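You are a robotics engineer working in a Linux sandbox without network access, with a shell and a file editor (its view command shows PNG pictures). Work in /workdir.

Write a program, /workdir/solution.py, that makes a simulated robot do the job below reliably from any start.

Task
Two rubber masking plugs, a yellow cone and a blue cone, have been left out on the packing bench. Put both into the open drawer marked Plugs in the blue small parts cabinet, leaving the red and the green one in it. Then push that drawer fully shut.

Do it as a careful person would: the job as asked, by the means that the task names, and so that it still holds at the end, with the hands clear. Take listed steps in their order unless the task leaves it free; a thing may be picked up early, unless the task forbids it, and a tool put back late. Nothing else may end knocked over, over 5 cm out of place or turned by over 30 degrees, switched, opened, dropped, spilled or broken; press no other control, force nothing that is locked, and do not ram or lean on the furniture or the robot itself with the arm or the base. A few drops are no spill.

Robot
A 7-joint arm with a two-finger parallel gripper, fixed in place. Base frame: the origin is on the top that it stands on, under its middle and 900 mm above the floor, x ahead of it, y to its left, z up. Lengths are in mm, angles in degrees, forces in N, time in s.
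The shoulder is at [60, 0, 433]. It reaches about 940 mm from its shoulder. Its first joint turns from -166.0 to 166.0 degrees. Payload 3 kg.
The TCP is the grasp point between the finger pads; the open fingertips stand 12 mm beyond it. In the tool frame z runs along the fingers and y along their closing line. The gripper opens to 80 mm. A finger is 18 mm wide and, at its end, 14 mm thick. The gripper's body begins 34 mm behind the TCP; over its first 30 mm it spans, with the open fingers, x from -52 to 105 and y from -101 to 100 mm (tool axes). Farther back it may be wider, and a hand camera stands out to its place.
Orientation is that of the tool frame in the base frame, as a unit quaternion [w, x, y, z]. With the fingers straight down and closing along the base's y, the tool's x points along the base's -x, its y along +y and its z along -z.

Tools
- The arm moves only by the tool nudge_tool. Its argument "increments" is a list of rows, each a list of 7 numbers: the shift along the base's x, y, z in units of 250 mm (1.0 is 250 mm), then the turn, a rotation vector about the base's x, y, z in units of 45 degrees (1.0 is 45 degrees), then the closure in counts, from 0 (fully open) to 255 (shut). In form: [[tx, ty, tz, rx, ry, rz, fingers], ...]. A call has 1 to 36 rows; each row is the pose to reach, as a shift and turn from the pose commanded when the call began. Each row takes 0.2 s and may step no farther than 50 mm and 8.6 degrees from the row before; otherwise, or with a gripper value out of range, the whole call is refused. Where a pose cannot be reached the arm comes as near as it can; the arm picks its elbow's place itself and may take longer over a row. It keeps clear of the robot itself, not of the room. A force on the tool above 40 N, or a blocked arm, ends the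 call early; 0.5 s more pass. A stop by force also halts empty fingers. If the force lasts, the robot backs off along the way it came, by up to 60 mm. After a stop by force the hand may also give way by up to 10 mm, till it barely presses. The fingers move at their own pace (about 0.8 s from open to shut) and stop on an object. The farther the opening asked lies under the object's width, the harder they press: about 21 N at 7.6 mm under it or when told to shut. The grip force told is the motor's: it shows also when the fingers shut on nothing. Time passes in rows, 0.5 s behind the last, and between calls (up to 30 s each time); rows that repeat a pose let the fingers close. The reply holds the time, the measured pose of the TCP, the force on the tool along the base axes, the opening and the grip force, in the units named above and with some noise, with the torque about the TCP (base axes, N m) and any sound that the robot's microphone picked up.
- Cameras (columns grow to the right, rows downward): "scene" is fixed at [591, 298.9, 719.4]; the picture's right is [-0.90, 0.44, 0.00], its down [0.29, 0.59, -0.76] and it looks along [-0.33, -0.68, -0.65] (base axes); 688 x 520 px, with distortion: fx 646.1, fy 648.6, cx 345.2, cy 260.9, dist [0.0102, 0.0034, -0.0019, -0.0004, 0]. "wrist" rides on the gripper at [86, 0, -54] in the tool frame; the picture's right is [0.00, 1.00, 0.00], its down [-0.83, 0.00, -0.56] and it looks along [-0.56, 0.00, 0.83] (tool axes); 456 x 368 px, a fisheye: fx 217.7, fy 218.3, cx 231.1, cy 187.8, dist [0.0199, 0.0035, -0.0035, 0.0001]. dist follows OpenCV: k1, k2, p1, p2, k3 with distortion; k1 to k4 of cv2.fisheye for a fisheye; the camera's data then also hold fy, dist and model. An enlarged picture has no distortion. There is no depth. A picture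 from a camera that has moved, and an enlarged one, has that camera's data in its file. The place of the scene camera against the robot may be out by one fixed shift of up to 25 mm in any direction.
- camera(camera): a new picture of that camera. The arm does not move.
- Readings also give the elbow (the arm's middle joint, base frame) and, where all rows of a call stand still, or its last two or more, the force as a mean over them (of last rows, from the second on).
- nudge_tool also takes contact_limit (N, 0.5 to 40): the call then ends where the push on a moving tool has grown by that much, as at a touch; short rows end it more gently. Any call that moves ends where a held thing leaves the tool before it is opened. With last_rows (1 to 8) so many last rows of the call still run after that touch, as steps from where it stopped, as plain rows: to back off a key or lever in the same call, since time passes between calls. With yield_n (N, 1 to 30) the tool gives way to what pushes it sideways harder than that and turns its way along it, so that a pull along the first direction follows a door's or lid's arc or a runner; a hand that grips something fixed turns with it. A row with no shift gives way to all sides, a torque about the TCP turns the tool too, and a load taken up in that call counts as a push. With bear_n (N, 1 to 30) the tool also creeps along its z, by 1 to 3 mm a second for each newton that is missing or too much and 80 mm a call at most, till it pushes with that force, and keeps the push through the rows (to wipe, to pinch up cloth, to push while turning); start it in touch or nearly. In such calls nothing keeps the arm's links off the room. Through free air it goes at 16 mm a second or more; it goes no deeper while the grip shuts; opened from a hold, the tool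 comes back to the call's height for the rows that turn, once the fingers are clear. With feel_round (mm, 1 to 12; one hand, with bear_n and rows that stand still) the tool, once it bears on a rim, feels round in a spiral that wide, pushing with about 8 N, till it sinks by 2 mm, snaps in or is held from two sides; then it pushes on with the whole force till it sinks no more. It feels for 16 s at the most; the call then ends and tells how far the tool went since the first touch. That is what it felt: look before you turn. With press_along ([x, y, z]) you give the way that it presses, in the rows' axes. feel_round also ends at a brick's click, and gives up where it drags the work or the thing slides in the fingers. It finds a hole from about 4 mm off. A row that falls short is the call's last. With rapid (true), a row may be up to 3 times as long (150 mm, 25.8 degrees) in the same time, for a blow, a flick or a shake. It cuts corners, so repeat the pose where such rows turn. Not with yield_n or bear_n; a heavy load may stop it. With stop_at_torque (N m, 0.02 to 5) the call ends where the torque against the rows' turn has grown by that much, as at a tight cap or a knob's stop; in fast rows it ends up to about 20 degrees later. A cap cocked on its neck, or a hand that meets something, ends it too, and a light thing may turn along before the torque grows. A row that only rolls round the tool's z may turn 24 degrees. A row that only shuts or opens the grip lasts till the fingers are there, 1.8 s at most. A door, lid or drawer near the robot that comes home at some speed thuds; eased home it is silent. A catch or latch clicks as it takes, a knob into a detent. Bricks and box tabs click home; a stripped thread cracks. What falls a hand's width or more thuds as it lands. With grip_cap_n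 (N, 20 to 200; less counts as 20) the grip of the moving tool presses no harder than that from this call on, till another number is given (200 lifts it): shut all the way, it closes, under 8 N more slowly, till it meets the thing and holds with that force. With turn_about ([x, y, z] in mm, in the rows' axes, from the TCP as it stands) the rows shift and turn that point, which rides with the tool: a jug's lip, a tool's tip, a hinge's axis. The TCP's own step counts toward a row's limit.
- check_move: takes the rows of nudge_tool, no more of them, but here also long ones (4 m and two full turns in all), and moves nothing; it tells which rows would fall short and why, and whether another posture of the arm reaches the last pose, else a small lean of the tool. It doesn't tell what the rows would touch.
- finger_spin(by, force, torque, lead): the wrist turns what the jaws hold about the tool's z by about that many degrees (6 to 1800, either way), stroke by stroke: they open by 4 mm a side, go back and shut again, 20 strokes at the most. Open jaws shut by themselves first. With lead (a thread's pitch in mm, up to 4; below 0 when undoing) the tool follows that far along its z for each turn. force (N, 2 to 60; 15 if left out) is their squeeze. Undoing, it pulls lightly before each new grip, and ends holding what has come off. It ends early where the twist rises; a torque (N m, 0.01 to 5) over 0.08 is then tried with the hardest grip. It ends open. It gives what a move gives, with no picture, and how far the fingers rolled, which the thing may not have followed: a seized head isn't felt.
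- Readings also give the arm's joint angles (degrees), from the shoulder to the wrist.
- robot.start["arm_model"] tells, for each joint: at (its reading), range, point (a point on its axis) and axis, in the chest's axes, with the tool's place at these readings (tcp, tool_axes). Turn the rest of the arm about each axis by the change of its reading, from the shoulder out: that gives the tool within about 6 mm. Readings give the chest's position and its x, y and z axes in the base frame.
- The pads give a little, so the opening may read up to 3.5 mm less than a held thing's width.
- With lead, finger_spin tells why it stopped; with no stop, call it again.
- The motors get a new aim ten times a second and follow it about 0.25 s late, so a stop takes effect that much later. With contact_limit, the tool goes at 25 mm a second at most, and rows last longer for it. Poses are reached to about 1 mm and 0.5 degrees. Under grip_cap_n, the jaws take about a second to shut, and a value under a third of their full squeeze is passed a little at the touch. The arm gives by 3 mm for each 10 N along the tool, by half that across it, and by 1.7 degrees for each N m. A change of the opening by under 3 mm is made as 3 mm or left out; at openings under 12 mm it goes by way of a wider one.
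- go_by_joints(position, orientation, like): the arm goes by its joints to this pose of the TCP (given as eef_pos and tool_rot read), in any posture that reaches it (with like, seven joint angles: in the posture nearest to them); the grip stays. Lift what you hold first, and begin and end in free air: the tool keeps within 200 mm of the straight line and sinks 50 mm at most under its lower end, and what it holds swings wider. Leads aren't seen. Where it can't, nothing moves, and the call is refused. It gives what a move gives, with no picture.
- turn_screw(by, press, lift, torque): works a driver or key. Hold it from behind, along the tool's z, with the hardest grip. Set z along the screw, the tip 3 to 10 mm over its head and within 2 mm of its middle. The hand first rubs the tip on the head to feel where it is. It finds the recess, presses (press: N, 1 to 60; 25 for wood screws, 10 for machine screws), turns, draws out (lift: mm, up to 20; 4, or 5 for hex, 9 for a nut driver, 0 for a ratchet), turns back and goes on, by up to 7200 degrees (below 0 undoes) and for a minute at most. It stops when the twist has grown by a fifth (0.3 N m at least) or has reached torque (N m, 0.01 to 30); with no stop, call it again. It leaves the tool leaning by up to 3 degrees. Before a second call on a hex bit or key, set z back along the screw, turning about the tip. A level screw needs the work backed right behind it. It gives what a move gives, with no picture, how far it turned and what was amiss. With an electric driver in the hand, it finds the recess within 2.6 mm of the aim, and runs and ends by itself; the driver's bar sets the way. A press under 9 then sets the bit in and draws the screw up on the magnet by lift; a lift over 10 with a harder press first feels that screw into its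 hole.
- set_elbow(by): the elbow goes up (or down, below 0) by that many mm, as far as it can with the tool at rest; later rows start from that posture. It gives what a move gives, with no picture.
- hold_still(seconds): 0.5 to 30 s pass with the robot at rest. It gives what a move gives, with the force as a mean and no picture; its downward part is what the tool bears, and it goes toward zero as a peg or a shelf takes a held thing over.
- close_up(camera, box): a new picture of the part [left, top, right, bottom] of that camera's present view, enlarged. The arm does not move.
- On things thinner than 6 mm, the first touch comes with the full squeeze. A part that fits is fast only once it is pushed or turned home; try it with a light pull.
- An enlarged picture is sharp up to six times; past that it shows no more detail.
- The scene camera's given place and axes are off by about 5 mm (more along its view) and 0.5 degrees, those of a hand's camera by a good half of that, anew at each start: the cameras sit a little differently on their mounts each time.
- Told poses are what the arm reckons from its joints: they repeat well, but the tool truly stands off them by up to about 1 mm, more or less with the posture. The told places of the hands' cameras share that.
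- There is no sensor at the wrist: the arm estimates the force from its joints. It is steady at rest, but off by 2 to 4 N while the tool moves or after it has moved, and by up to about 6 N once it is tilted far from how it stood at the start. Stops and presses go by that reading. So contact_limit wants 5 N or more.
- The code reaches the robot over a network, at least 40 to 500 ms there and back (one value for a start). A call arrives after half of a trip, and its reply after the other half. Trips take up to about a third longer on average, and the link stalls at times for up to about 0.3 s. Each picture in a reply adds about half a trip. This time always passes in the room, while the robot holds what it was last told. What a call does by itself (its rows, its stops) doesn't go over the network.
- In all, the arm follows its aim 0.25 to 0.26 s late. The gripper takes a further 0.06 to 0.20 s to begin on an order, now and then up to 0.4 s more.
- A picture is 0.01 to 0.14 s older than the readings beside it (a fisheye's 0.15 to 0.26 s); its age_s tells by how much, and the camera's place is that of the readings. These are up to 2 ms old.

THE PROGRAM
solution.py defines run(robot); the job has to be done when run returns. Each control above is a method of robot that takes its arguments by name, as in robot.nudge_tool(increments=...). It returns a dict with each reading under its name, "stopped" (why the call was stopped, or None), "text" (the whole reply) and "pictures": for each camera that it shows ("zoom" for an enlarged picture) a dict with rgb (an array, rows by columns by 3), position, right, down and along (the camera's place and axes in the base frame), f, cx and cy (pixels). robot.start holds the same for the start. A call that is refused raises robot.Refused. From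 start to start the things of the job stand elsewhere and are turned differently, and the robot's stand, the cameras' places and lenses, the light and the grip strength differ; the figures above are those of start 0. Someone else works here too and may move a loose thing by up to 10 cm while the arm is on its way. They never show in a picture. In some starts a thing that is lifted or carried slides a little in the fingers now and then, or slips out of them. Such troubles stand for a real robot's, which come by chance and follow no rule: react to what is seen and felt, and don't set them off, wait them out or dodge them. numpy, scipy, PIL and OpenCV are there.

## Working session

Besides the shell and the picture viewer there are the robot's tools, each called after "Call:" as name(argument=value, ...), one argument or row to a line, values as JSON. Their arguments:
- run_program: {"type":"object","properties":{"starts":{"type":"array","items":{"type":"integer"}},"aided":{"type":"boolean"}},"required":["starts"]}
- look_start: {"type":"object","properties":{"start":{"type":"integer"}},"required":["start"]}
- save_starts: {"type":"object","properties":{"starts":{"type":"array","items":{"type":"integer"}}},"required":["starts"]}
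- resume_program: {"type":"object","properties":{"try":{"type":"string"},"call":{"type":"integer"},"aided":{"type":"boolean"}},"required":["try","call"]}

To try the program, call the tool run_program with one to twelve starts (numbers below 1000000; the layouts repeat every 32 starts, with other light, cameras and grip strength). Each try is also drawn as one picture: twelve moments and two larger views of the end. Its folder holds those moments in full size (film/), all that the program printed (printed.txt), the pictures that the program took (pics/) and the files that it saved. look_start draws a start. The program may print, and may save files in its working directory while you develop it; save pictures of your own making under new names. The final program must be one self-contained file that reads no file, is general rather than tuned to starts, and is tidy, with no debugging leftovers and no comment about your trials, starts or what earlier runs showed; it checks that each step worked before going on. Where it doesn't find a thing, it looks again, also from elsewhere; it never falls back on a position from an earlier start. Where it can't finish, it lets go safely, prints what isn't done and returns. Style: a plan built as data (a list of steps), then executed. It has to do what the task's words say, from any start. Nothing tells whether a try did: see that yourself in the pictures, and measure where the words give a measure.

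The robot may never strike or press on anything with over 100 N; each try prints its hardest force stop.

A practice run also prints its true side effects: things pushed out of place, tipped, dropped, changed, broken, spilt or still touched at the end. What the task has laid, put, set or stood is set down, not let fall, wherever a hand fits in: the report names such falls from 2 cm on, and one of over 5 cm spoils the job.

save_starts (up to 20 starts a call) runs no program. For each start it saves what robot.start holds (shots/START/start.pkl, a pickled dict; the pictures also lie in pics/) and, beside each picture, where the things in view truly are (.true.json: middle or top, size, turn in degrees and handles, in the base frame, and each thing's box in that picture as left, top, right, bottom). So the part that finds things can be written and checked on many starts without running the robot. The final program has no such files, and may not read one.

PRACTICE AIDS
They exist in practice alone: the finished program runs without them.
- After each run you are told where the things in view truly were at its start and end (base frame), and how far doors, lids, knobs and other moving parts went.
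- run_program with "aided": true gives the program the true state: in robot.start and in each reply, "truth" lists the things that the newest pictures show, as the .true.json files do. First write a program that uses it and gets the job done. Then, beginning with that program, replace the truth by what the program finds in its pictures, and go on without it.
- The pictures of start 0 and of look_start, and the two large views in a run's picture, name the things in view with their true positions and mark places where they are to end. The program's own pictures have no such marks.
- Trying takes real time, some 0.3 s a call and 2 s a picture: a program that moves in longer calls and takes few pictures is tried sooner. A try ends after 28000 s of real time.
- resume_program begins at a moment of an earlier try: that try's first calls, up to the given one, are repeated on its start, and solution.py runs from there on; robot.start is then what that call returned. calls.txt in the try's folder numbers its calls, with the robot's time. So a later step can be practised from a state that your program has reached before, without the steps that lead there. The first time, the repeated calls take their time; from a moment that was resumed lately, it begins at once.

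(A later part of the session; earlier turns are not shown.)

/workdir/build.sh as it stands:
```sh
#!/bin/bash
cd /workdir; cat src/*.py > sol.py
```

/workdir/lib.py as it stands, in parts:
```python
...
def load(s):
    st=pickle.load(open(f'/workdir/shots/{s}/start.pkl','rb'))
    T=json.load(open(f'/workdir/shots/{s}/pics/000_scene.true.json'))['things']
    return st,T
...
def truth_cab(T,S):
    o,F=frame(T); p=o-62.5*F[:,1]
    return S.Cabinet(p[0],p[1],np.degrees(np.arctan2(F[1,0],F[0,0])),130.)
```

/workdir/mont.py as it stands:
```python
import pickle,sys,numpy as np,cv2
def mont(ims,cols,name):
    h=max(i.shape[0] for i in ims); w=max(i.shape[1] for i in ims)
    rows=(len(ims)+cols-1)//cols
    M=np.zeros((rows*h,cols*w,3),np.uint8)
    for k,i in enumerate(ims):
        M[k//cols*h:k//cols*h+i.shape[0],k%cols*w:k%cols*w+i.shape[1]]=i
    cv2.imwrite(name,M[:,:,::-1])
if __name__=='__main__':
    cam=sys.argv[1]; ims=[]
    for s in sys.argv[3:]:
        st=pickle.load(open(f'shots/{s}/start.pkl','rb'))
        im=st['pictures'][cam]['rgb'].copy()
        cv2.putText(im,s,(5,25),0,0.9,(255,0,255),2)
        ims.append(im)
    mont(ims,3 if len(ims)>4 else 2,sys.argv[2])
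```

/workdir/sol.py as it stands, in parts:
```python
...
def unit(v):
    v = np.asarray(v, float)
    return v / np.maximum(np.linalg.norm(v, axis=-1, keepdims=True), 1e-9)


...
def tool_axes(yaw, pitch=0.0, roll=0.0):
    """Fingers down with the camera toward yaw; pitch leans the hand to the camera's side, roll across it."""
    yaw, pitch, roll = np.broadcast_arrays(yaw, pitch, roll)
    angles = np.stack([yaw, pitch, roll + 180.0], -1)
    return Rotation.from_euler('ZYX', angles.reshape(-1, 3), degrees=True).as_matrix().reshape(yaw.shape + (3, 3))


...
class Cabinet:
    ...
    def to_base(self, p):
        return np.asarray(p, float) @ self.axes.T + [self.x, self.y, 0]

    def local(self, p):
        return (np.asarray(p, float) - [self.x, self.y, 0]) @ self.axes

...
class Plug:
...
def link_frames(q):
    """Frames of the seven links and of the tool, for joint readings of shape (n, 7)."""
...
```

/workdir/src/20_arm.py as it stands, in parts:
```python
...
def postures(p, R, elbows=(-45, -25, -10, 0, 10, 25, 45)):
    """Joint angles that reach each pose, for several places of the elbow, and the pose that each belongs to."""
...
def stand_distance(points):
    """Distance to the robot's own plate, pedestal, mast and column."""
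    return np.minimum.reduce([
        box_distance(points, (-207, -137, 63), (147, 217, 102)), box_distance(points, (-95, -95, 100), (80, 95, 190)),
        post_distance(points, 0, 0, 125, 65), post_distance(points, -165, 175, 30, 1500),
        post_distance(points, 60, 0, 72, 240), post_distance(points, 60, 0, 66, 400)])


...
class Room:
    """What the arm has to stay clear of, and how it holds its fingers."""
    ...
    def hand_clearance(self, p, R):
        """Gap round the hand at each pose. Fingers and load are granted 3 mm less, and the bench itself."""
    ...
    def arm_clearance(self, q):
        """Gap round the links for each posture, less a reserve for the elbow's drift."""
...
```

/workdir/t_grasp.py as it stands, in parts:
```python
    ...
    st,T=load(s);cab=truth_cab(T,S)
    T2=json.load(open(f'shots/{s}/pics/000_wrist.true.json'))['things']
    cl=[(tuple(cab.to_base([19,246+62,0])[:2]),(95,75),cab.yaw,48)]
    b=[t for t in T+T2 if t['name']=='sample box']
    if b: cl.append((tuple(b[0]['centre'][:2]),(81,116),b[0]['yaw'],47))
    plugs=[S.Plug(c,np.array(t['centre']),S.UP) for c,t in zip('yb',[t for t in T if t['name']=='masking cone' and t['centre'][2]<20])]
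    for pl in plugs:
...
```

View /workdir/v/a.png

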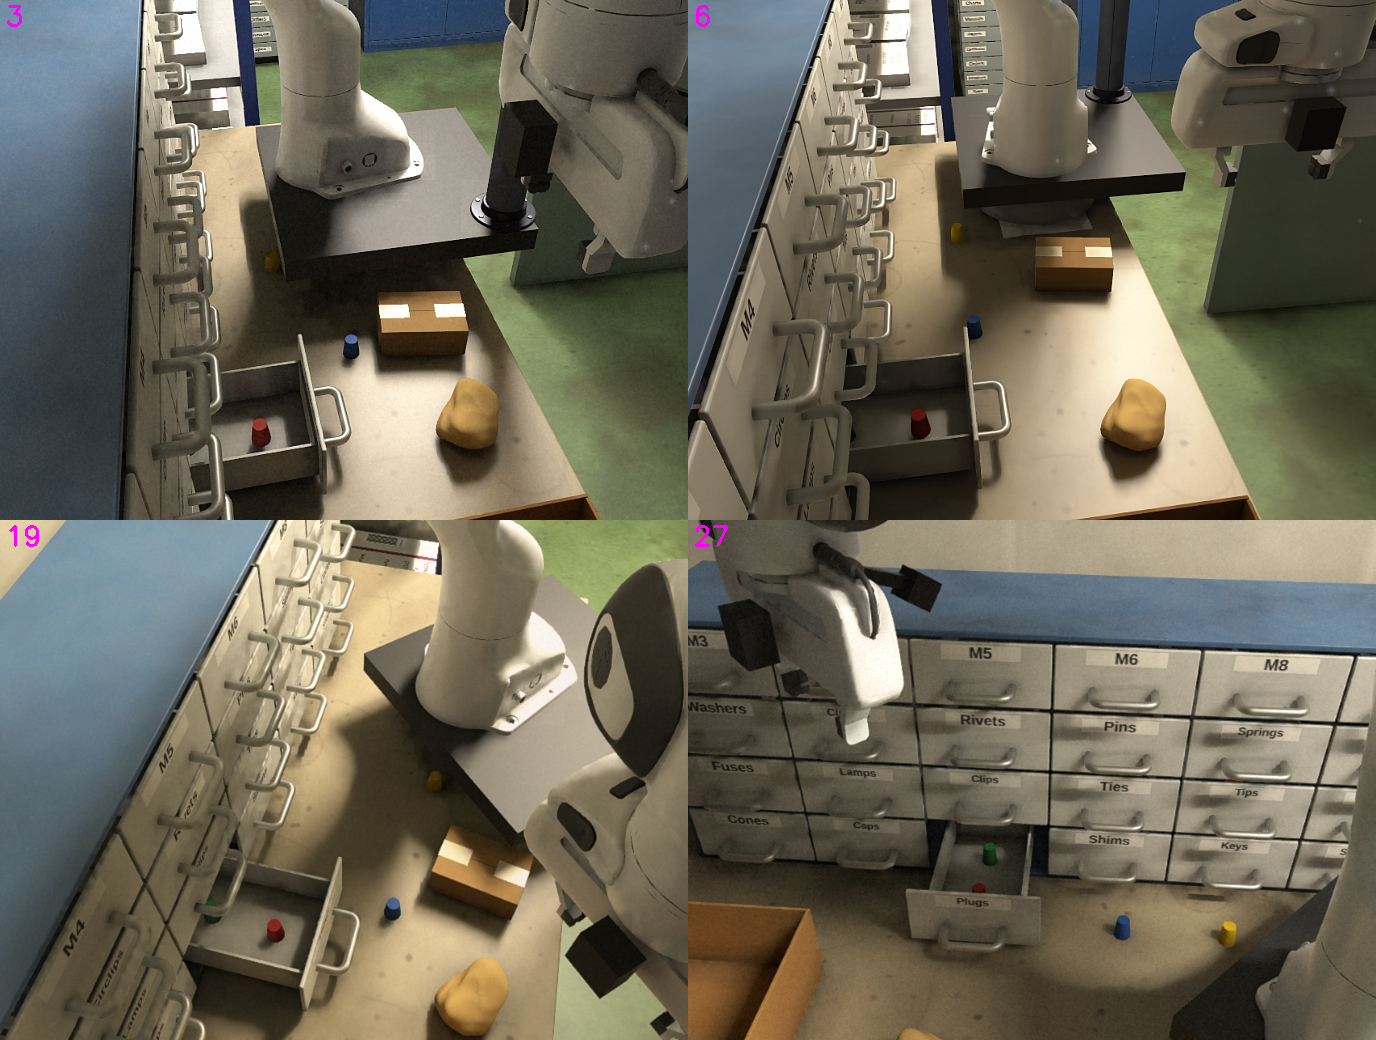

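View /workdir/v/b.png

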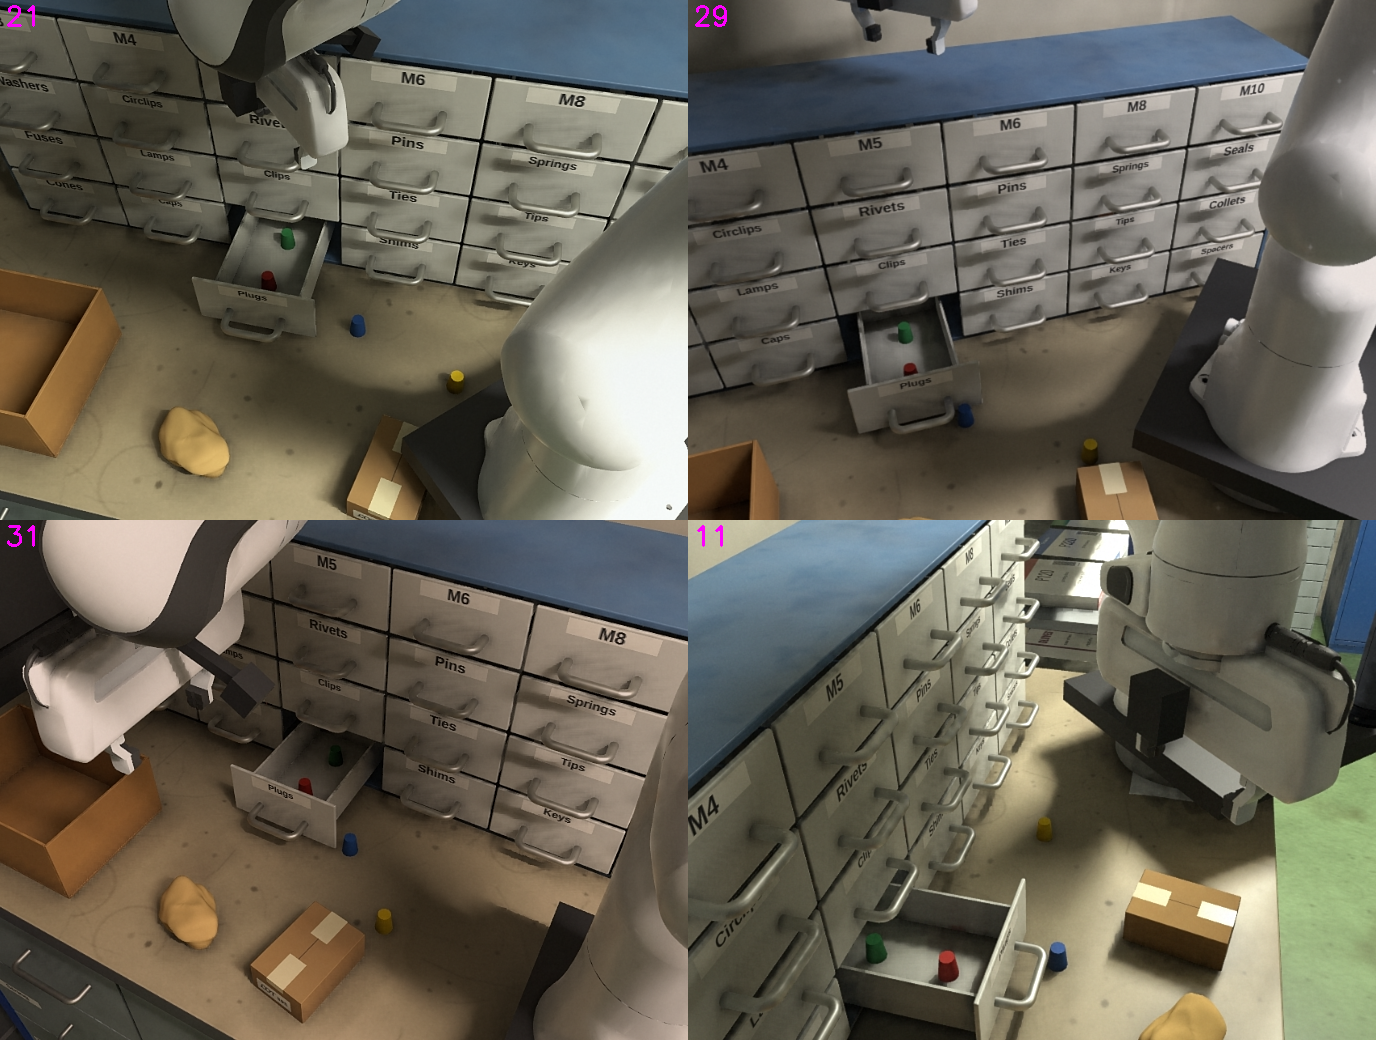

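```bash
cd /workdir && sed -i 's/(-207, -137, 63), (147, 217, 102)/(-206, -136, 69), (146, 216, 101)/; s/post_distance(points, 0, 0, 125, 65)/post_distance(points, 0, 0, 105, 70)/' src/20_arm.py && ./build.sh && cat > t_grasp2.py <<'E'
from lib import *
import sol as S,time,sys
np.set_printoptions(precision=0)
rng=np.random.default_rng(0)
for s,w in [(3,0),(3,1),(6,0),(19,0),(27,0),(21,1),(29,1),(31,1),(0,0),(11,1),(24,0),(24,1)]:
    st,T=load(s);cab=truth_cab(T,S)
    T2=json.load(open(f'shots/{s}/pics/000_wrist.true.json'))['things']
    cl=[(tuple(cab.to_base([19,246+62,0])[:2]),(95,75),cab.yaw,48)]
    b=[t for t in T+T2 if t['name']=='sample box']
    if b: cl.append((tuple(b[0]['centre'][:2]),(79,114),b[0]['yaw'],46))
    plugs=[S.Plug(c,np.array(t['centre']),S.UP) for c,t in zip('yb',[t for t in T if t['name']=='masking cone' and t['centre'][2]<20])]
    pl=plugs[w]
    room=S.Room(cab,tuple(cl),tuple(p for p in plugs if p is not pl),34.)
    for maxroll in (0,12,25):
        lo=np.array([0,-85,-maxroll,0,-3]);hi=np.array([360,85,maxroll,8,3])
        X=rng.uniform(lo,hi,(6000,5))
        def ev(X):
            R=S.tool_axes(*X[:,:3].T);p=pl.centre+3*S.UP-R[:,:,2]*X[:,3:4]+R[:,:,0]*X[:,4:5]
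            hc=room.hand_clearance(p,R);c=hc-50;k=np.argsort(-hc)[:600]
            q,i=S.postures(p[k],R[k],(-45,-20,0,20,45));i=k[i];a=np.minimum(hc[i],room.arm_clearance(q))
            np.maximum.at(c,i,a);Q=np.zeros((len(X),7));o=np.argsort(a);Q[i[o]]=q[o]
            return c,hc,Q
        for it in range(4):
            c,hc,Q=ev(X);k=np.argsort(-c)[:20];best=X[k[0]],c[k[0]],hc[k[0]],hc.max(),Q[k[0]]
            X=np.vstack([X[k],np.clip(np.repeat(X[k],40,0)+rng.normal(size=(800,5))*[6,5,4,2,1.5]/(1+it*.5),lo-[99,0,0,0,0],hi+[99,0,0,0,0])])
        print(s,pl.colour,cab.local(pl.centre)[:2],maxroll,best[0]-[cab.yaw,0,0,0,0],'%.1f hand %.1f (%.1f)'%best[1:4],best[4])
E
python t_grasp2.py
```

```text
3 y [-307.  118.] 0 [166. -69.   0.   7.   3.] -9.2 hand -9.2 (-9.2) [ 96.  55. -20. 141.  16.  58. -21.]
3 y [-307.  118.] 12 [153. -67.  12.   7.   3.] -8.8 hand -8.8 (-8.6) [ 96.  55. -20. 142.  16.  57. -16.]
3 y [-307.  118.] 25 [ 95. -19.  15.   8.   1.] -6.1 hand -6.1 (-2.1) [ 98.  44. -20. 160.  93.  28. -25.]
3 b [-120.  197.] 0 [143. -17.   0.   8.  -3.] 8.4 hand 8.4 (8.4) [149.  56. -45. 145.  91.  52. -32.]
3 b [-120.  197.] 12 [135. -17.   8.   8.  -3.] 10.4 hand 10.4 (10.4) [151.  57. -45. 144.  85.  50. -18.]
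3 b [-120.  197.] 25 [134. -19.   9.   8.  -2.] 10.1 hand 10.1 (10.3) [117.  41. -20. 146.  59.  27.  -5.]
6 y [-385.  130.] 0 [190. -56.   0.   8.  -2.] 3.8 hand 3.8 (3.8) [ -1.  49. -20. 156. -21.  29.  -7.]
6 y [-385.  130.] 12 [181. -47.  12.   7.  -3.] 5.8 hand 5.8 (5.8) [-39.  43.   0. 155. -73.  40.  35.]
6 y [-385.  130.] 25 [161. -45.  18.   7.  -2.] 7.7 hand 7.7 (7.7) [ -9.  46. -20. 159. -30.  22.  15.]
19 y [-270.  212.] 0 [150. -46.   0.   8.   2.] -4.6 hand -4.6 (-4.6) [121.  81. -45. 155.  93.  94. -47.]
19 y [-270.  212.] 12 [155. -49. -12.   8.   2.] -2.9 hand -2.9 (-0.7) [ 25.  43.   0. 159.  32.  30. -25.]
19 y [-270.  212.] 25 [163. -52. -21.   7.   3.] -0.3 hand -0.0 (3.5) [107.  83. -45. 150.  87. 100. -61.]
27 y [-315.   89.] 0 [195. -60.   0.   8.   1.] 0.2 hand 0.2 (0.2) [-63.  50. -20. 148. -50.  38.   2.]
27 y [-315.   89.] 12 [186. -59.  10.   8.   2.] 1.6 hand 1.6 (1.6) [-64.  49. -20. 149. -54.  38.  10.]
27 y [-315.   89.] 25 [303.  -8. -25.   8.   2.] 5.9 hand 6.1 (9.3) [-143.   39.   20.  159. -134.   46.  -67.]
21 b [-129.   97.] 0 [291. -51.   0.   8.  -1.] 9.8 hand 10.2 (15.6) [ -39.   47.  -20.  151. -140.   50.   29.]
21 b [-129.   97.] 12 [394.   1. -12.   8.  -3.] 10.9 hand 10.9 (11.4) [ -4.  67. -45. 149. 132.  40.  27.]
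21 b [-129.   97.] 25 [ 75.  -4. -22.   8.   1.] 16.8 hand 16.8 (18.9) [-20.  59. -45. 153. 140.  57. -35.]
29 b [-54. 140.] 0 [269. -16.   0.   8.   1.] 2.1 hand 2.1 (2.1) [   9.   70.  -45.  141.  114.   31. -177.]
29 b [-54. 140.] 12 [269. -15.   6.   8.   0.] 3.2 hand 3.2 (3.2) [ -78.   39.    0.  137. -134.   14.   12.]
29 b [-54. 140.] 25 [293. -51. -18.   8.  -3.] 3.2 hand 3.2 (3.2) [  3.  65. -45. 141. -77.  10.  -8.]
31 b [-93. 112.] 0 [ 11. -13.   0.   8.   2.] 5.4 hand 5.4 (5.4) [  7.  43. -20. 135. 119.  20.  43.]
31 b [-93. 112.] 12 [ 20. -12. -12.   8.  -3.] 8.6 hand 8.6 (8.6) [ 46.  63. -45. 140. 133.  37.  50.]
31 b [-93. 112.] 25 [ 22. -12. -16.   7.  -3.] 10.8 hand 10.8 (12.3) [ 50.  66. -45. 140. 139.  35.  48.]
0 y [-354.  199.] 0 [180. -46.   0.   8.   3.] 19.7 hand 19.7 (19.7) [-27.  41.   0. 158. -41.  30.  18.]
0 y [-354.  199.] 12 [179. -47.  -1.   8.   3.] 19.8 hand 19.8 (19.8) [-59.  46.  20. 155. -64.  47.  32.]
0 y [-354.  199.] 25 [182. -46.   1.   8.   3.] 19.7 hand 19.7 (19.7) [-26.  41.   0. 158. -44.  31.  19.]
11 b [-54. 171.] 0 [282. -33.   0.   1.  -3.] 14.9 hand 14.9 (14.9) [ 123.   82.  -45.  132.   91.   23. -140.]
11 b [-54. 171.] 12 [287. -35. -10.   2.  -3.] 17.1 hand 17.1 (17.1) [ 66.  46. -20. 132. -70.  23. -28.]
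11 b [-54. 171.] 25 [287. -35.  -9.   1.  -2.] 16.9 hand 16.9 (16.9) [ 66.  46. -20. 132. -72.  23. -27.]
24 y [-225.   85.] 0 [74. 10.  0.  8. -3.] 18.2 hand 18.2 (18.2) [ 46.  66. -45. 145. 112.  35.  10.]
24 y [-225.   85.] 12 [227. -32.  12.   7.   3.] 21.4 hand 21.4 (21.4) [ 30.  56. -45. 148. -55.  -5.   2.]
24 y [-225.   85.] 25 [225. -31.  14.   7.   3.] 22.0 hand 22.0 (22.0) [ -3.  41. -20. 143. -96.  21.  29.]
24 b [-173.   95.] 0 [133.  12.   0.   8.  -3.] 19.6 hand 19.6 (19.6) [ 45.  64. -45. 141. 123.  35. -57.]
24 b [-173.   95.] 12 [ 53.  11. -12.   4.   3.] 24.0 hand 24.0 (24.0) [ 54.  71. -45. 139. 118.  31.  36.]
24 b [-173.   95.] 25 [232. -12.  16.   7.  -3.] 23.8 hand 23.8 (23.8) [  57.   73.  -45.  140.  125.   30. -147.]
```

```bash
cd /workdir && cat > t_grasp2.py <<'E'
from lib import *
import sol as S,time,sys
np.set_printoptions(precision=0)
rng=np.random.default_rng(0)
for s,w in [(3,0),(3,1),(6,0),(19,0),(27,0),(21,1),(29,1),(31,1)]:
    st,T=load(s);cab=truth_cab(T,S)
    T2=json.load(open(f'shots/{s}/pics/000_wrist.true.json'))['things']
    cl=[(tuple(cab.to_base([19,246+62,0])[:2]),(95,75),cab.yaw,48)]
    b=[t for t in T+T2 if t['name']=='sample box']
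    if b: cl.append((tuple(b[0]['centre'][:2]),(79,114),b[0]['yaw'],46))
    plugs=[S.Plug(c,np.array(t['centre']),S.UP) for c,t in zip('yb',[t for t in T if t['name']=='masking cone' and t['centre'][2]<20])]
    pl=plugs[w]
    room=S.Room(cab,tuple(cl),tuple(p for p in plugs if p is not pl),80.)
    for maxroll in (0,12,25):
        lo=np.array([0,-85,-maxroll,0,-4,-25]);hi=np.array([360,85,maxroll,9,4,25])
        X=rng.uniform(lo,hi,(12000,6))
        def ev(X):
            R=S.tool_axes(*X[:,:3].T);p=pl.centre+4*S.UP-R[:,:,2]*X[:,3:4]+R[:,:,0]*X[:,4:5]+S.unit(R[:,:,1]*[1,1,0])*X[:,5:6]
            hc=room.hand_clearance(p,R);c=hc-50;k=np.argsort(-hc)[:600]
            q,i=S.postures(p[k],R[k],(-45,-20,0,20,45));i=k[i];a=np.minimum(hc[i],room.arm_clearance(q))
            np.maximum.at(c,i,a);Q=np.zeros((len(X),7));o=np.argsort(a);Q[i[o]]=q[o]
            return c,hc,Q
        for it in range(5):
            c,hc,Q=ev(X);k=np.argsort(-c)[:20];best=X[k[0]],c[k[0]],hc[k[0]],hc.max(),Q[k[0]]
            e=np.array([99,0,0,0,0,0])
            X=np.vstack([X[k],np.clip(np.repeat(X[k],40,0)+rng.normal(size=(800,6))*[6,5,4,2,1.5,5]/(1+it*.5),lo-e,hi+e)])
        print(s,pl.colour,cab.local(pl.centre)[:2],maxroll,best[0]-[cab.yaw,0,0,0,0,0],'%.1f hand %.1f (%.1f)'%best[1:4],best[4])
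E
python t_grasp2.py
```

```text
3 y [-307.  118.] 0 [165. -69.   0.   6.   3.   2.] -9.0 hand -9.0 (-8.9) [ 96.  55. -20. 141.  16.  59. -21.]
3 y [-307.  118.] 12 [ 91. -17.  10.   9.   2.  22.] -4.0 hand -4.0 (2.3) [145.  68. -45. 162. 111.  70. -15.]
3 y [-307.  118.] 25 [ 90. -18.  10.   7.   4.  25.] -4.4 hand -4.4 (0.5) [ 33.  42.  20. 168.  36. -10.  14.]
3 b [-120.  197.] 0 [130. -21.   0.   9.   1.  25.] 14.4 hand 14.4 (14.4) [ 92.  36.   0. 147.  59.  19.  -7.]
3 b [-120.  197.] 12 [143. -19.  -8.   9.   1.  25.] 17.9 hand 17.9 (17.9) [147.  54. -45. 145.  96.  56. -36.]
3 b [-120.  197.] 25 [95. -1. 21.  9.  2. 25.] 20.4 hand 20.4 (20.4) [153.  58. -45. 140.  74.  48.  36.]
6 y [-385.  130.] 0 [180. -47.   0.   3.  -3.  16.] 7.0 hand 7.0 (7.0) [  6.  50. -20. 160.  15.  19. -31.]
6 y [-385.  130.] 12 [184. -50.  -8.   7.  -2.  21.] 7.1 hand 7.1 (7.1) [-42.  43.   0. 154. -47.  37.  10.]
6 y [-385.  130.] 25 [177. -49.  20.   9.  -0. -22.] 8.8 hand 8.8 (8.8) [ -8.  46. -20. 156. -57.  28.  28.]
19 y [-270.  212.] 0 [135. -33.   0.   9.   3.  25.] 0.5 hand 0.5 (0.5) [ 44.  40.   0. 162.  83.  23. -42.]
19 y [-270.  212.] 12 [128. -37.  -6.   9.  -1.  25.] 2.1 hand 2.1 (2.6) [ 61.  44. -20. 160.  90.  45. -46.]
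19 y [-270.  212.] 25 [128. -35.  -7.   9.  -4.  25.] 2.6 hand 2.6 (4.0) [ 32.  41.   0. 160.  84.  27. -47.]
27 y [-315.   89.] 0 [180. -58.   0.   6.   1.  25.] 2.7 hand 2.7 (2.7) [-64.  49. -20. 149. -31.  37.  -6.]
27 y [-315.   89.] 12 [166. -35.   9.   8.  -4.  21.] 7.4 hand 7.4 (7.4) [-81.  41. -20. 155. -66.  18.  25.]
27 y [-315.   89.] 25 [298.  -9. -23.   9.   3. -25.] 15.6 hand 16.1 (17.5) [-108.   36.    0.  156. -130.   31.  -47.]
21 b [-129.   97.] 0 [392.   6.   0.   0.  -4. -25.] 15.6 hand 15.6 (15.6) [ -4.  66. -45. 148. 112.  42.  44.]
21 b [-129.   97.] 12 [389.  10. -12.   9.  -4. -25.] 20.4 hand 20.4 (20.4) [ 16.  78. -45. 151. 125.  44.  55.]
21 b [-129.   97.] 25 [210. -11.  17.   9.   4.  25.] 23.7 hand 23.7 (23.7) [-113.   38.   20.  150. -131.   34.   48.]
29 b [-54. 140.] 0 [300. -49.   0.   4.  -4.  -2.] 10.0 hand 10.0 (10.4) [ -32.   46.  -20.  145. -139.   44.   23.]
29 b [-54. 140.] 12 [311. -41. -11.   9.  -4.   1.] 12.0 hand 12.0 (12.0) [ -63.   40.    0.  147. -137.   47.   -6.]
29 b [-54. 140.] 25 [311. -42. -10.   9.  -4.   2.] 12.1 hand 12.1 (12.1) [ -36.   44.  -20.  145. -139.   37.   10.]
31 b [-93. 112.] 0 [307. -52.   0.   9.  -1.  -8.] 10.3 hand 10.3 (11.9) [  16.   47.  -20.  142. -139.   46.   20.]
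31 b [-93. 112.] 12 [321. -43. -12.   9.  -4. -10.] 16.0 hand 16.0 (18.6) [ -14.   41.    0.  143. -140.   47.  -10.]
31 b [-93. 112.] 25 [331. -44. -17.   9.   2. -25.] 16.0 hand 16.0 (17.1) [  15.   45.  -20.  140. -140.   39.    1.]
```

```bash
cd /workdir && ls runs runs/*/ && ls runs/*/pics | head -80 && python - <<'E'
from lib import *
import sol as S
for s in range(32):
    st,T=load(s)
    F=S.link_frames(np.array(st['joint angles']))[0,7]
    q=st['tool_rot'];R=Rot.from_quat([q[1],q[2],q[3],q[0]]).as_matrix()
    print(s,F[:3,3]-st['eef_pos'],np.degrees(Rot.from_matrix(R.T@F[:3,:3]).magnitude()).round(2),end=' | ')
print(st.keys());print(st['pictures']['wrist'].keys());print(st['arm_model'])
print(json.dumps(T)[:1500])
E
```

```text
runs:
004_start19
005_start5
006_start5
007_start5
008_start18

runs/004_start19/:
pics

runs/005_start5/:
calls.txt
film
film.png
pics
printed.txt
shots.pkl
solution.py

runs/006_start5/:
calls.txt
film
film.png
pics
printed.txt
shots.pkl
solution.py

runs/007_start5/:
calls.txt
film
film.png
pics
printed.txt
shots.pkl
solution.py

runs/008_start18/:
calls.txt
film
film.png
pics
printed.txt
solution.py
runs/004_start19/pics:
000_scene.json
000_scene.png
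000_wrist.json
000_wrist.png

runs/005_start5/pics:
000_scene.json
000_scene.png
000_wrist.json
000_wrist.png
006_scene.json
006_scene.png
007_zoom.json
007_zoom.png
008_zoom.json
008_zoom.png
011_scene.json
011_scene.png
012_zoom.json
012_zoom.png
013_zoom.json
013_zoom.png
017_scene.json
017_scene.png
018_zoom.json
018_zoom.png
019_zoom.json
019_zoom.png
023_scene.json
023_scene.png
024_zoom.json
024_zoom.png
025_zoom.json
025_zoom.png
029_scene.json
029_scene.png
030_zoom.json
030_zoom.png
031_zoom.json
031_zoom.png

runs/006_start5/pics:
000_scene.json
000_scene.png
000_wrist.json
000_wrist.png
003_wrist.json
003_wrist.png
006_wrist.json
006_wrist.png
007_zoom.json
007_zoom.png
009_wrist.json
009_wrist.png
010_zoom.json
010_zoom.png
013_wrist.json
013_wrist.png
014_zoom.json
014_zoom.png
016_wrist.json
016_wrist.png
017_zoom.json
017_zoom.png
020_wrist.json
020_wrist.png
021_zoom.json
021_zoom.png
025_wrist.json
025_wrist.png
026_zoom.json
026_zoom.png
027_zoom.json
027_zoom.png

runs/007_start5/pics:
000_scene.json
000_scene.png
000_wrist.json
0 [ 0.58 -0.16  0.47] 0.17 | 1 [-0.31 -0.06  0.23] 0.05 | 2 [-0.55  0.17 -0.34] 0.13 | 3 [ 0.9  -0.    0.25] 0.1 | 4 [ 0.03 -0.35 -0.  ] 0.1 | 5 [ 0.36 -0.13  0.78] 0.11 | 6 [ 0.13 -0.58  0.27] 0.04 | 7 [ 0.1  -0.65  0.07] 0.1 | 8 [ 0.28  0.32 -0.04] 0.06 | 9 [0.11 0.15 0.32] 0.19 | 10 [0.07 0.16 0.11] 0.09 | 11 [0.15 0.24 0.06] 0.03 | 12 [-0.01 -0.04 -0.27] 0.01 | 13 [ 0.39  0.25 -0.74] 0.12 | 14 [ 0.3  -0.22 -0.1 ] 0.1 | 15 [ 0.04 -0.21  0.2 ] 0.15 | 16 [0.23 0.14 0.03] 0.03 | 17 [-0.77 -0.11 -0.34] 0.1 | 18 [-0.38 -0.27  0.05] 0.08 | 19 [-0.13  0.45  0.62] 0.12 | 20 [-0.42 -0.27  0.15] 0.0 | 21 [ 0.45 -0.01 -0.09] 0.12 | 22 [-0.16 -0.35  0.21] 0.08 | 23 [-0.58  0.13 -0.52] 0.13 | 24 [-0.02 -0.01 -0.19] 0.1 | 25 [ 0.05  0.48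 -0.12] 0.05 | 26 [ 0.01 -0.13  0.14] 0.1 | 27 [-0.29  0.35 -0.52] 0.12 | 28 [-0.73  0.44 -0.57] 0.13 | 29 [-0.69  0.51 -0.93] 0.1 | 30 [-0.32  0.41  0.19] 0.04 | 31 [ 0.15 -0.05 -0.1 ] 0.05 | dict_keys(['stopped', 'text', 't', 'eef_pos', 'tool_rot', 'force', 'wrist_torque', 'grip_width', 'grasp_force', 'joint angles', 'elbow', 'chest position', 'chest axes', 'pictures', 'arm_model'])
dict_keys(['position', 'right', 'down', 'along', 'f', 'cx', 'cy', 'fy', 'dist', 'model', 'age_s', 'rgb'])
{'at': [4.88, -13.84, 2.1, 147.92, 0.67, 45.88, 6.48], 'range': [[-164.0, 164.0], [-99.0, 99.0], [-164.0, 164.0], [6.0, 174.0], [-164.0, 164.0], [-33.0, 179.0], [-209.0, 119.0]], 'point': [[60.0, 0.0, 0.0], [60.0, 0.0, 0.0], [-15.3, -6.4, 306.9], [64.2, 3.4, 326.6], [395.2, 41.7, 118.6], [395.2, 41.7, 118.6], [482.7, 51.6, 11.7]], 'axis': [[0.0, 0.0, 1.0], [-0.0851, 0.9964, 0.0], [-0.2383, -0.0203, 0.971], [-0.1205, 0.9927, -0.0088], [0.7137, 0.0805, -0.6958], [-0.1124, 0.9937, -0.0004], [0.0005, -0.0003, -1.0]], 'slides': [False, False, False, False, False, False, False], 'tcp': [482.7, 51.6, -88.3], 'tool_axes': [[-1.0, 0.0004, -0.0005], [0.0004, 1.0, -0.0003], [0.0005, -0.0003, -1.0]]}
[{"name": "masking cone", "centre": [326.0, -74.0, 13.0], "size": [22.0, 22.0, 26.0], "yaw": -9.0, "tilt": 0, "foot_top_z": [0.0, 26.0], "box": [374, 389, 393, 414]}, {"name": "parts plugs", "top": [513.0, -245.0, 21.0], "size": [100.0, 170.0], "yaw": 180.0}, {"name": "masking cone", "centre": [420.0, -161.0, 13.0], "size": [22.0, 22.0, 26.0], "yaw": -59.0, "tilt": 0, "foot_top_z": [0.0, 26.0], "box": [342, 313, 358, 337]}, {"name": "plugs parts drawer", "centre": [513.0, -211.0, 40.0], "handles": [[513.0, -112.0, 39.0]], "moves": "slides", "axis": [0.0, 1.0, 0.0], "now": 130.0, "shut_open": [0.0, 152.0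], "box": [230, 201, 387, 328]}, {"name": "packing paper wad", "centre": [532.0, 35.0, 21.0], "corners": [[518.0, 71.0, 29.0], [487.0, 45.0, 23.0], [539.0, -7.0, 12.0], [576.0, 30.0, 25.0]], "top_z": 45.0, "box": [159, 355, 218, 430]}, {"name": "sample box", "centre": [374.0, 20.0, 22.0], "size": [75.0, 110.0, 44.0], "yaw": 170.0, "tilt": 0, "foot_top_z": [0.0, 44.0], "box": [250, 381, 365, 503]}, {"name": "size five parts drawer", "centre": [513.0, -341.0, 298.0], "handles": [[513.0, -242.0, 297.0]], "moves": "slides", "axis": [0.0, 1.0, 0.0], "now": 0.0, "shut_open": [0.0, 152.0], "box": [271, 22, 422, 111]}, {"name": "masking cone", "centre": [516.0, -204.0, 34.0], "size": [22.0, 22.0, 26.0], "yaw": -180.0, "tilt": 0, "foot_top_z": [21.0, 47.0], "box": [298, 258, 313, 275]}, {"name": "rivets parts drawer", "centre": [513.0, -341.0, 212.0], "handles": [[513.0, -242.0, 211.0]]
```

```bash
cd /workdir && sed -n '/^def run/,$p' runs/007_start5/solution.py && cat runs/007_start5/printed.txt | cut -c1-230 | head -60; python - <<'E'
from lib import *
from mont import mont
S=pickle.load(open('runs/005_start5/shots.pkl','rb'))
mont([s['pic']['rgb'] for s in S if s['pic'].get('dist') is None][:6],3,'v/a.png')
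E
```

```text
def run(robot):
    h=H(robot)
    o=np.array([512.4,212.8,0]); a=np.array([-1,1,0])/2**.5; F=np.array([[a[1],-a[0],0],a,[0,0,1]]).T
    W=lambda p:o+F@np.array(p,float)
    RR=lambda x,z=(0,0,-1):F@frameR(x,z)
    import io,contextlib
    def go(p,R=None,**k):
        with contextlib.redirect_stdout(io.StringIO()): h.go(W(p),R,**k)
        if h.last['stopped']: print('STOP',p,h.last['stopped'])
    def probe(tag,p0,p1):
        go(p0,R0); go(p0,R0)
        f0=np.array(h.last['force'])
        go(p1,R0,step=1,contact_limit=5)
        print(tag,(h.pose()[0]-o)@F,(np.array(h.last['force'])-f0)@F,h.last['joint angles'])
        go(p0,R0,step=10)
    R0=RR([0,1,0])
    go([-100,140,420]); go([-100,140,330],R0,g=255)
    go([0,110,150],R0)
    probe('panel top',[40,61,120],[40,61,90])
    probe('wall top +',[56,36,105],[56,36,72])
    probe('wall top -',[-56,36,105],[-56,36,72])
    go([0,34,105],R0,g=178)
    probe('floor',[0,34,62],[0,34,28])
    h.snap('in','scene',[100,200,420,440])
    probe('u+',[0,34,48],[30,34,48])
    probe('u-',[0,34,48],[-30,34,48])
    probe('v-',[0,34,66],[0,10,66])
    probe('v+',[0,34,48],[0,50,48])
    go([0,34,130],R0,g=0)
    go([0,130,200],R0)
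    go([0,130,200],RR([-1,0,0]))
    h.snap('side','wrist')
    go([0,130,200],RR([0,-1,0]))
    for i,(p,z) in enumerate([([0,120,130],[0,0,-1]),([0,110,150],[0,-.35,-1]),([-60,110,130],[0,-.35,-1]),([60,110,130],[0,-.35,-1])]):
        go(p,RR([0,-1,0],z)); h.snap(f'top{i}','wrist')
    h.save()
STOP [40, 61, 90] stopped in row 19: the force on the tool changed by as much as was asked; the commanded pose now lies on the row's line, as far along as the tool got
panel top [ 39.39  61.31 104.4 ] [-0.57 -0.99  1.1 ] [8.6, 35.7, 20.1, 128.1, -32.7, 21.5, 101.0]
STOP [56, 36, 72] stopped in row 5: the arm was blocked (hand on something outside); the commanded pose is now the measured one
wall top + [ 58.34  40.66 104.5 ] [0.07 0.64 0.2 ] [7.8, 37.7, 20.0, 124.0, -31.5, 22.8, 97.5]
STOP [-56, 36, 105] stopped in row 2: the arm was blocked (hand on something outside); the commanded pose is now the measured one
STOP [-56, 36, 105] stopped in row 4: the arm was blocked; the commanded pose is now the measured one
STOP [-56, 36, 72] stopped in row 6: the arm was blocked (hand on something outside); the commanded pose is now the measured one
wall top - [-34.65  44.26 103.5 ] [ 0.21 -1.06  0.8 ] [6.8, 29.4, 15.4, 141.0, -35.7, 12.1, 98.8]
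STOP [-56, 36, 105] stopped in row 3: the arm was blocked (hand on something outside); the commanded pose is now the measured one
STOP [0, 34, 105] stopped in row 2: the arm was blocked; the commanded pose is now the measured one
STOP [0, 34, 28] stopped in row 27: the force on the tool changed by as much as was asked; the commanded pose now lies on the row's line, as far along as the tool got
floor [ 0.07 34.15 37.8 ] [1.06 0.64 1.3 ] [13.5, 42.7, 9.3, 129.1, -36.2, 10.6, 101.3]
STOP [30, 34, 48] stopped in row 21: the force on the tool changed by as much as was asked; the commanded pose now lies on the row's line, as far along as the tool got
u+ [17.89 34.58 47.8 ] [-3.18 -0.64  0.8 ] [13.1, 42.3, 11.2, 127.1, -33.9, 13.2, 99.7]
STOP [-30, 34, 48] stopped in row 22: the force on the tool changed by as much as was asked; the commanded pose now lies on the row's line, as far along as the tool got
u- [-17.96  33.66  47.6 ] [-0.14 -0.28  0.1 ] [13.2, 39.9, 8.7, 133.1, -35.4, 9.2, 99.8]
STOP [0, 10, 66] stopped in row 13: the force on the tool changed by as much as was asked; the commanded pose now lies on the row's line, as far along as the tool got
v- [-0.14 25.31 65.9 ] [-0.78  2.33  0.2 ] [11.3, 38.2, 11.2, 131.4, -32.9, 12.7, 97.2]
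STOP [0, 50, 48] stopped in row 14: the force on the tool changed by as much as was asked; the commanded pose now lies on the row's line, as far along as the tool got
v+ [ 0.   44.83 48.3 ] [ 0.35 -0.35 -1.  ] [15.4, 40.6, 9.1, 130.8, -33.3, 10.8, 99.8]
```

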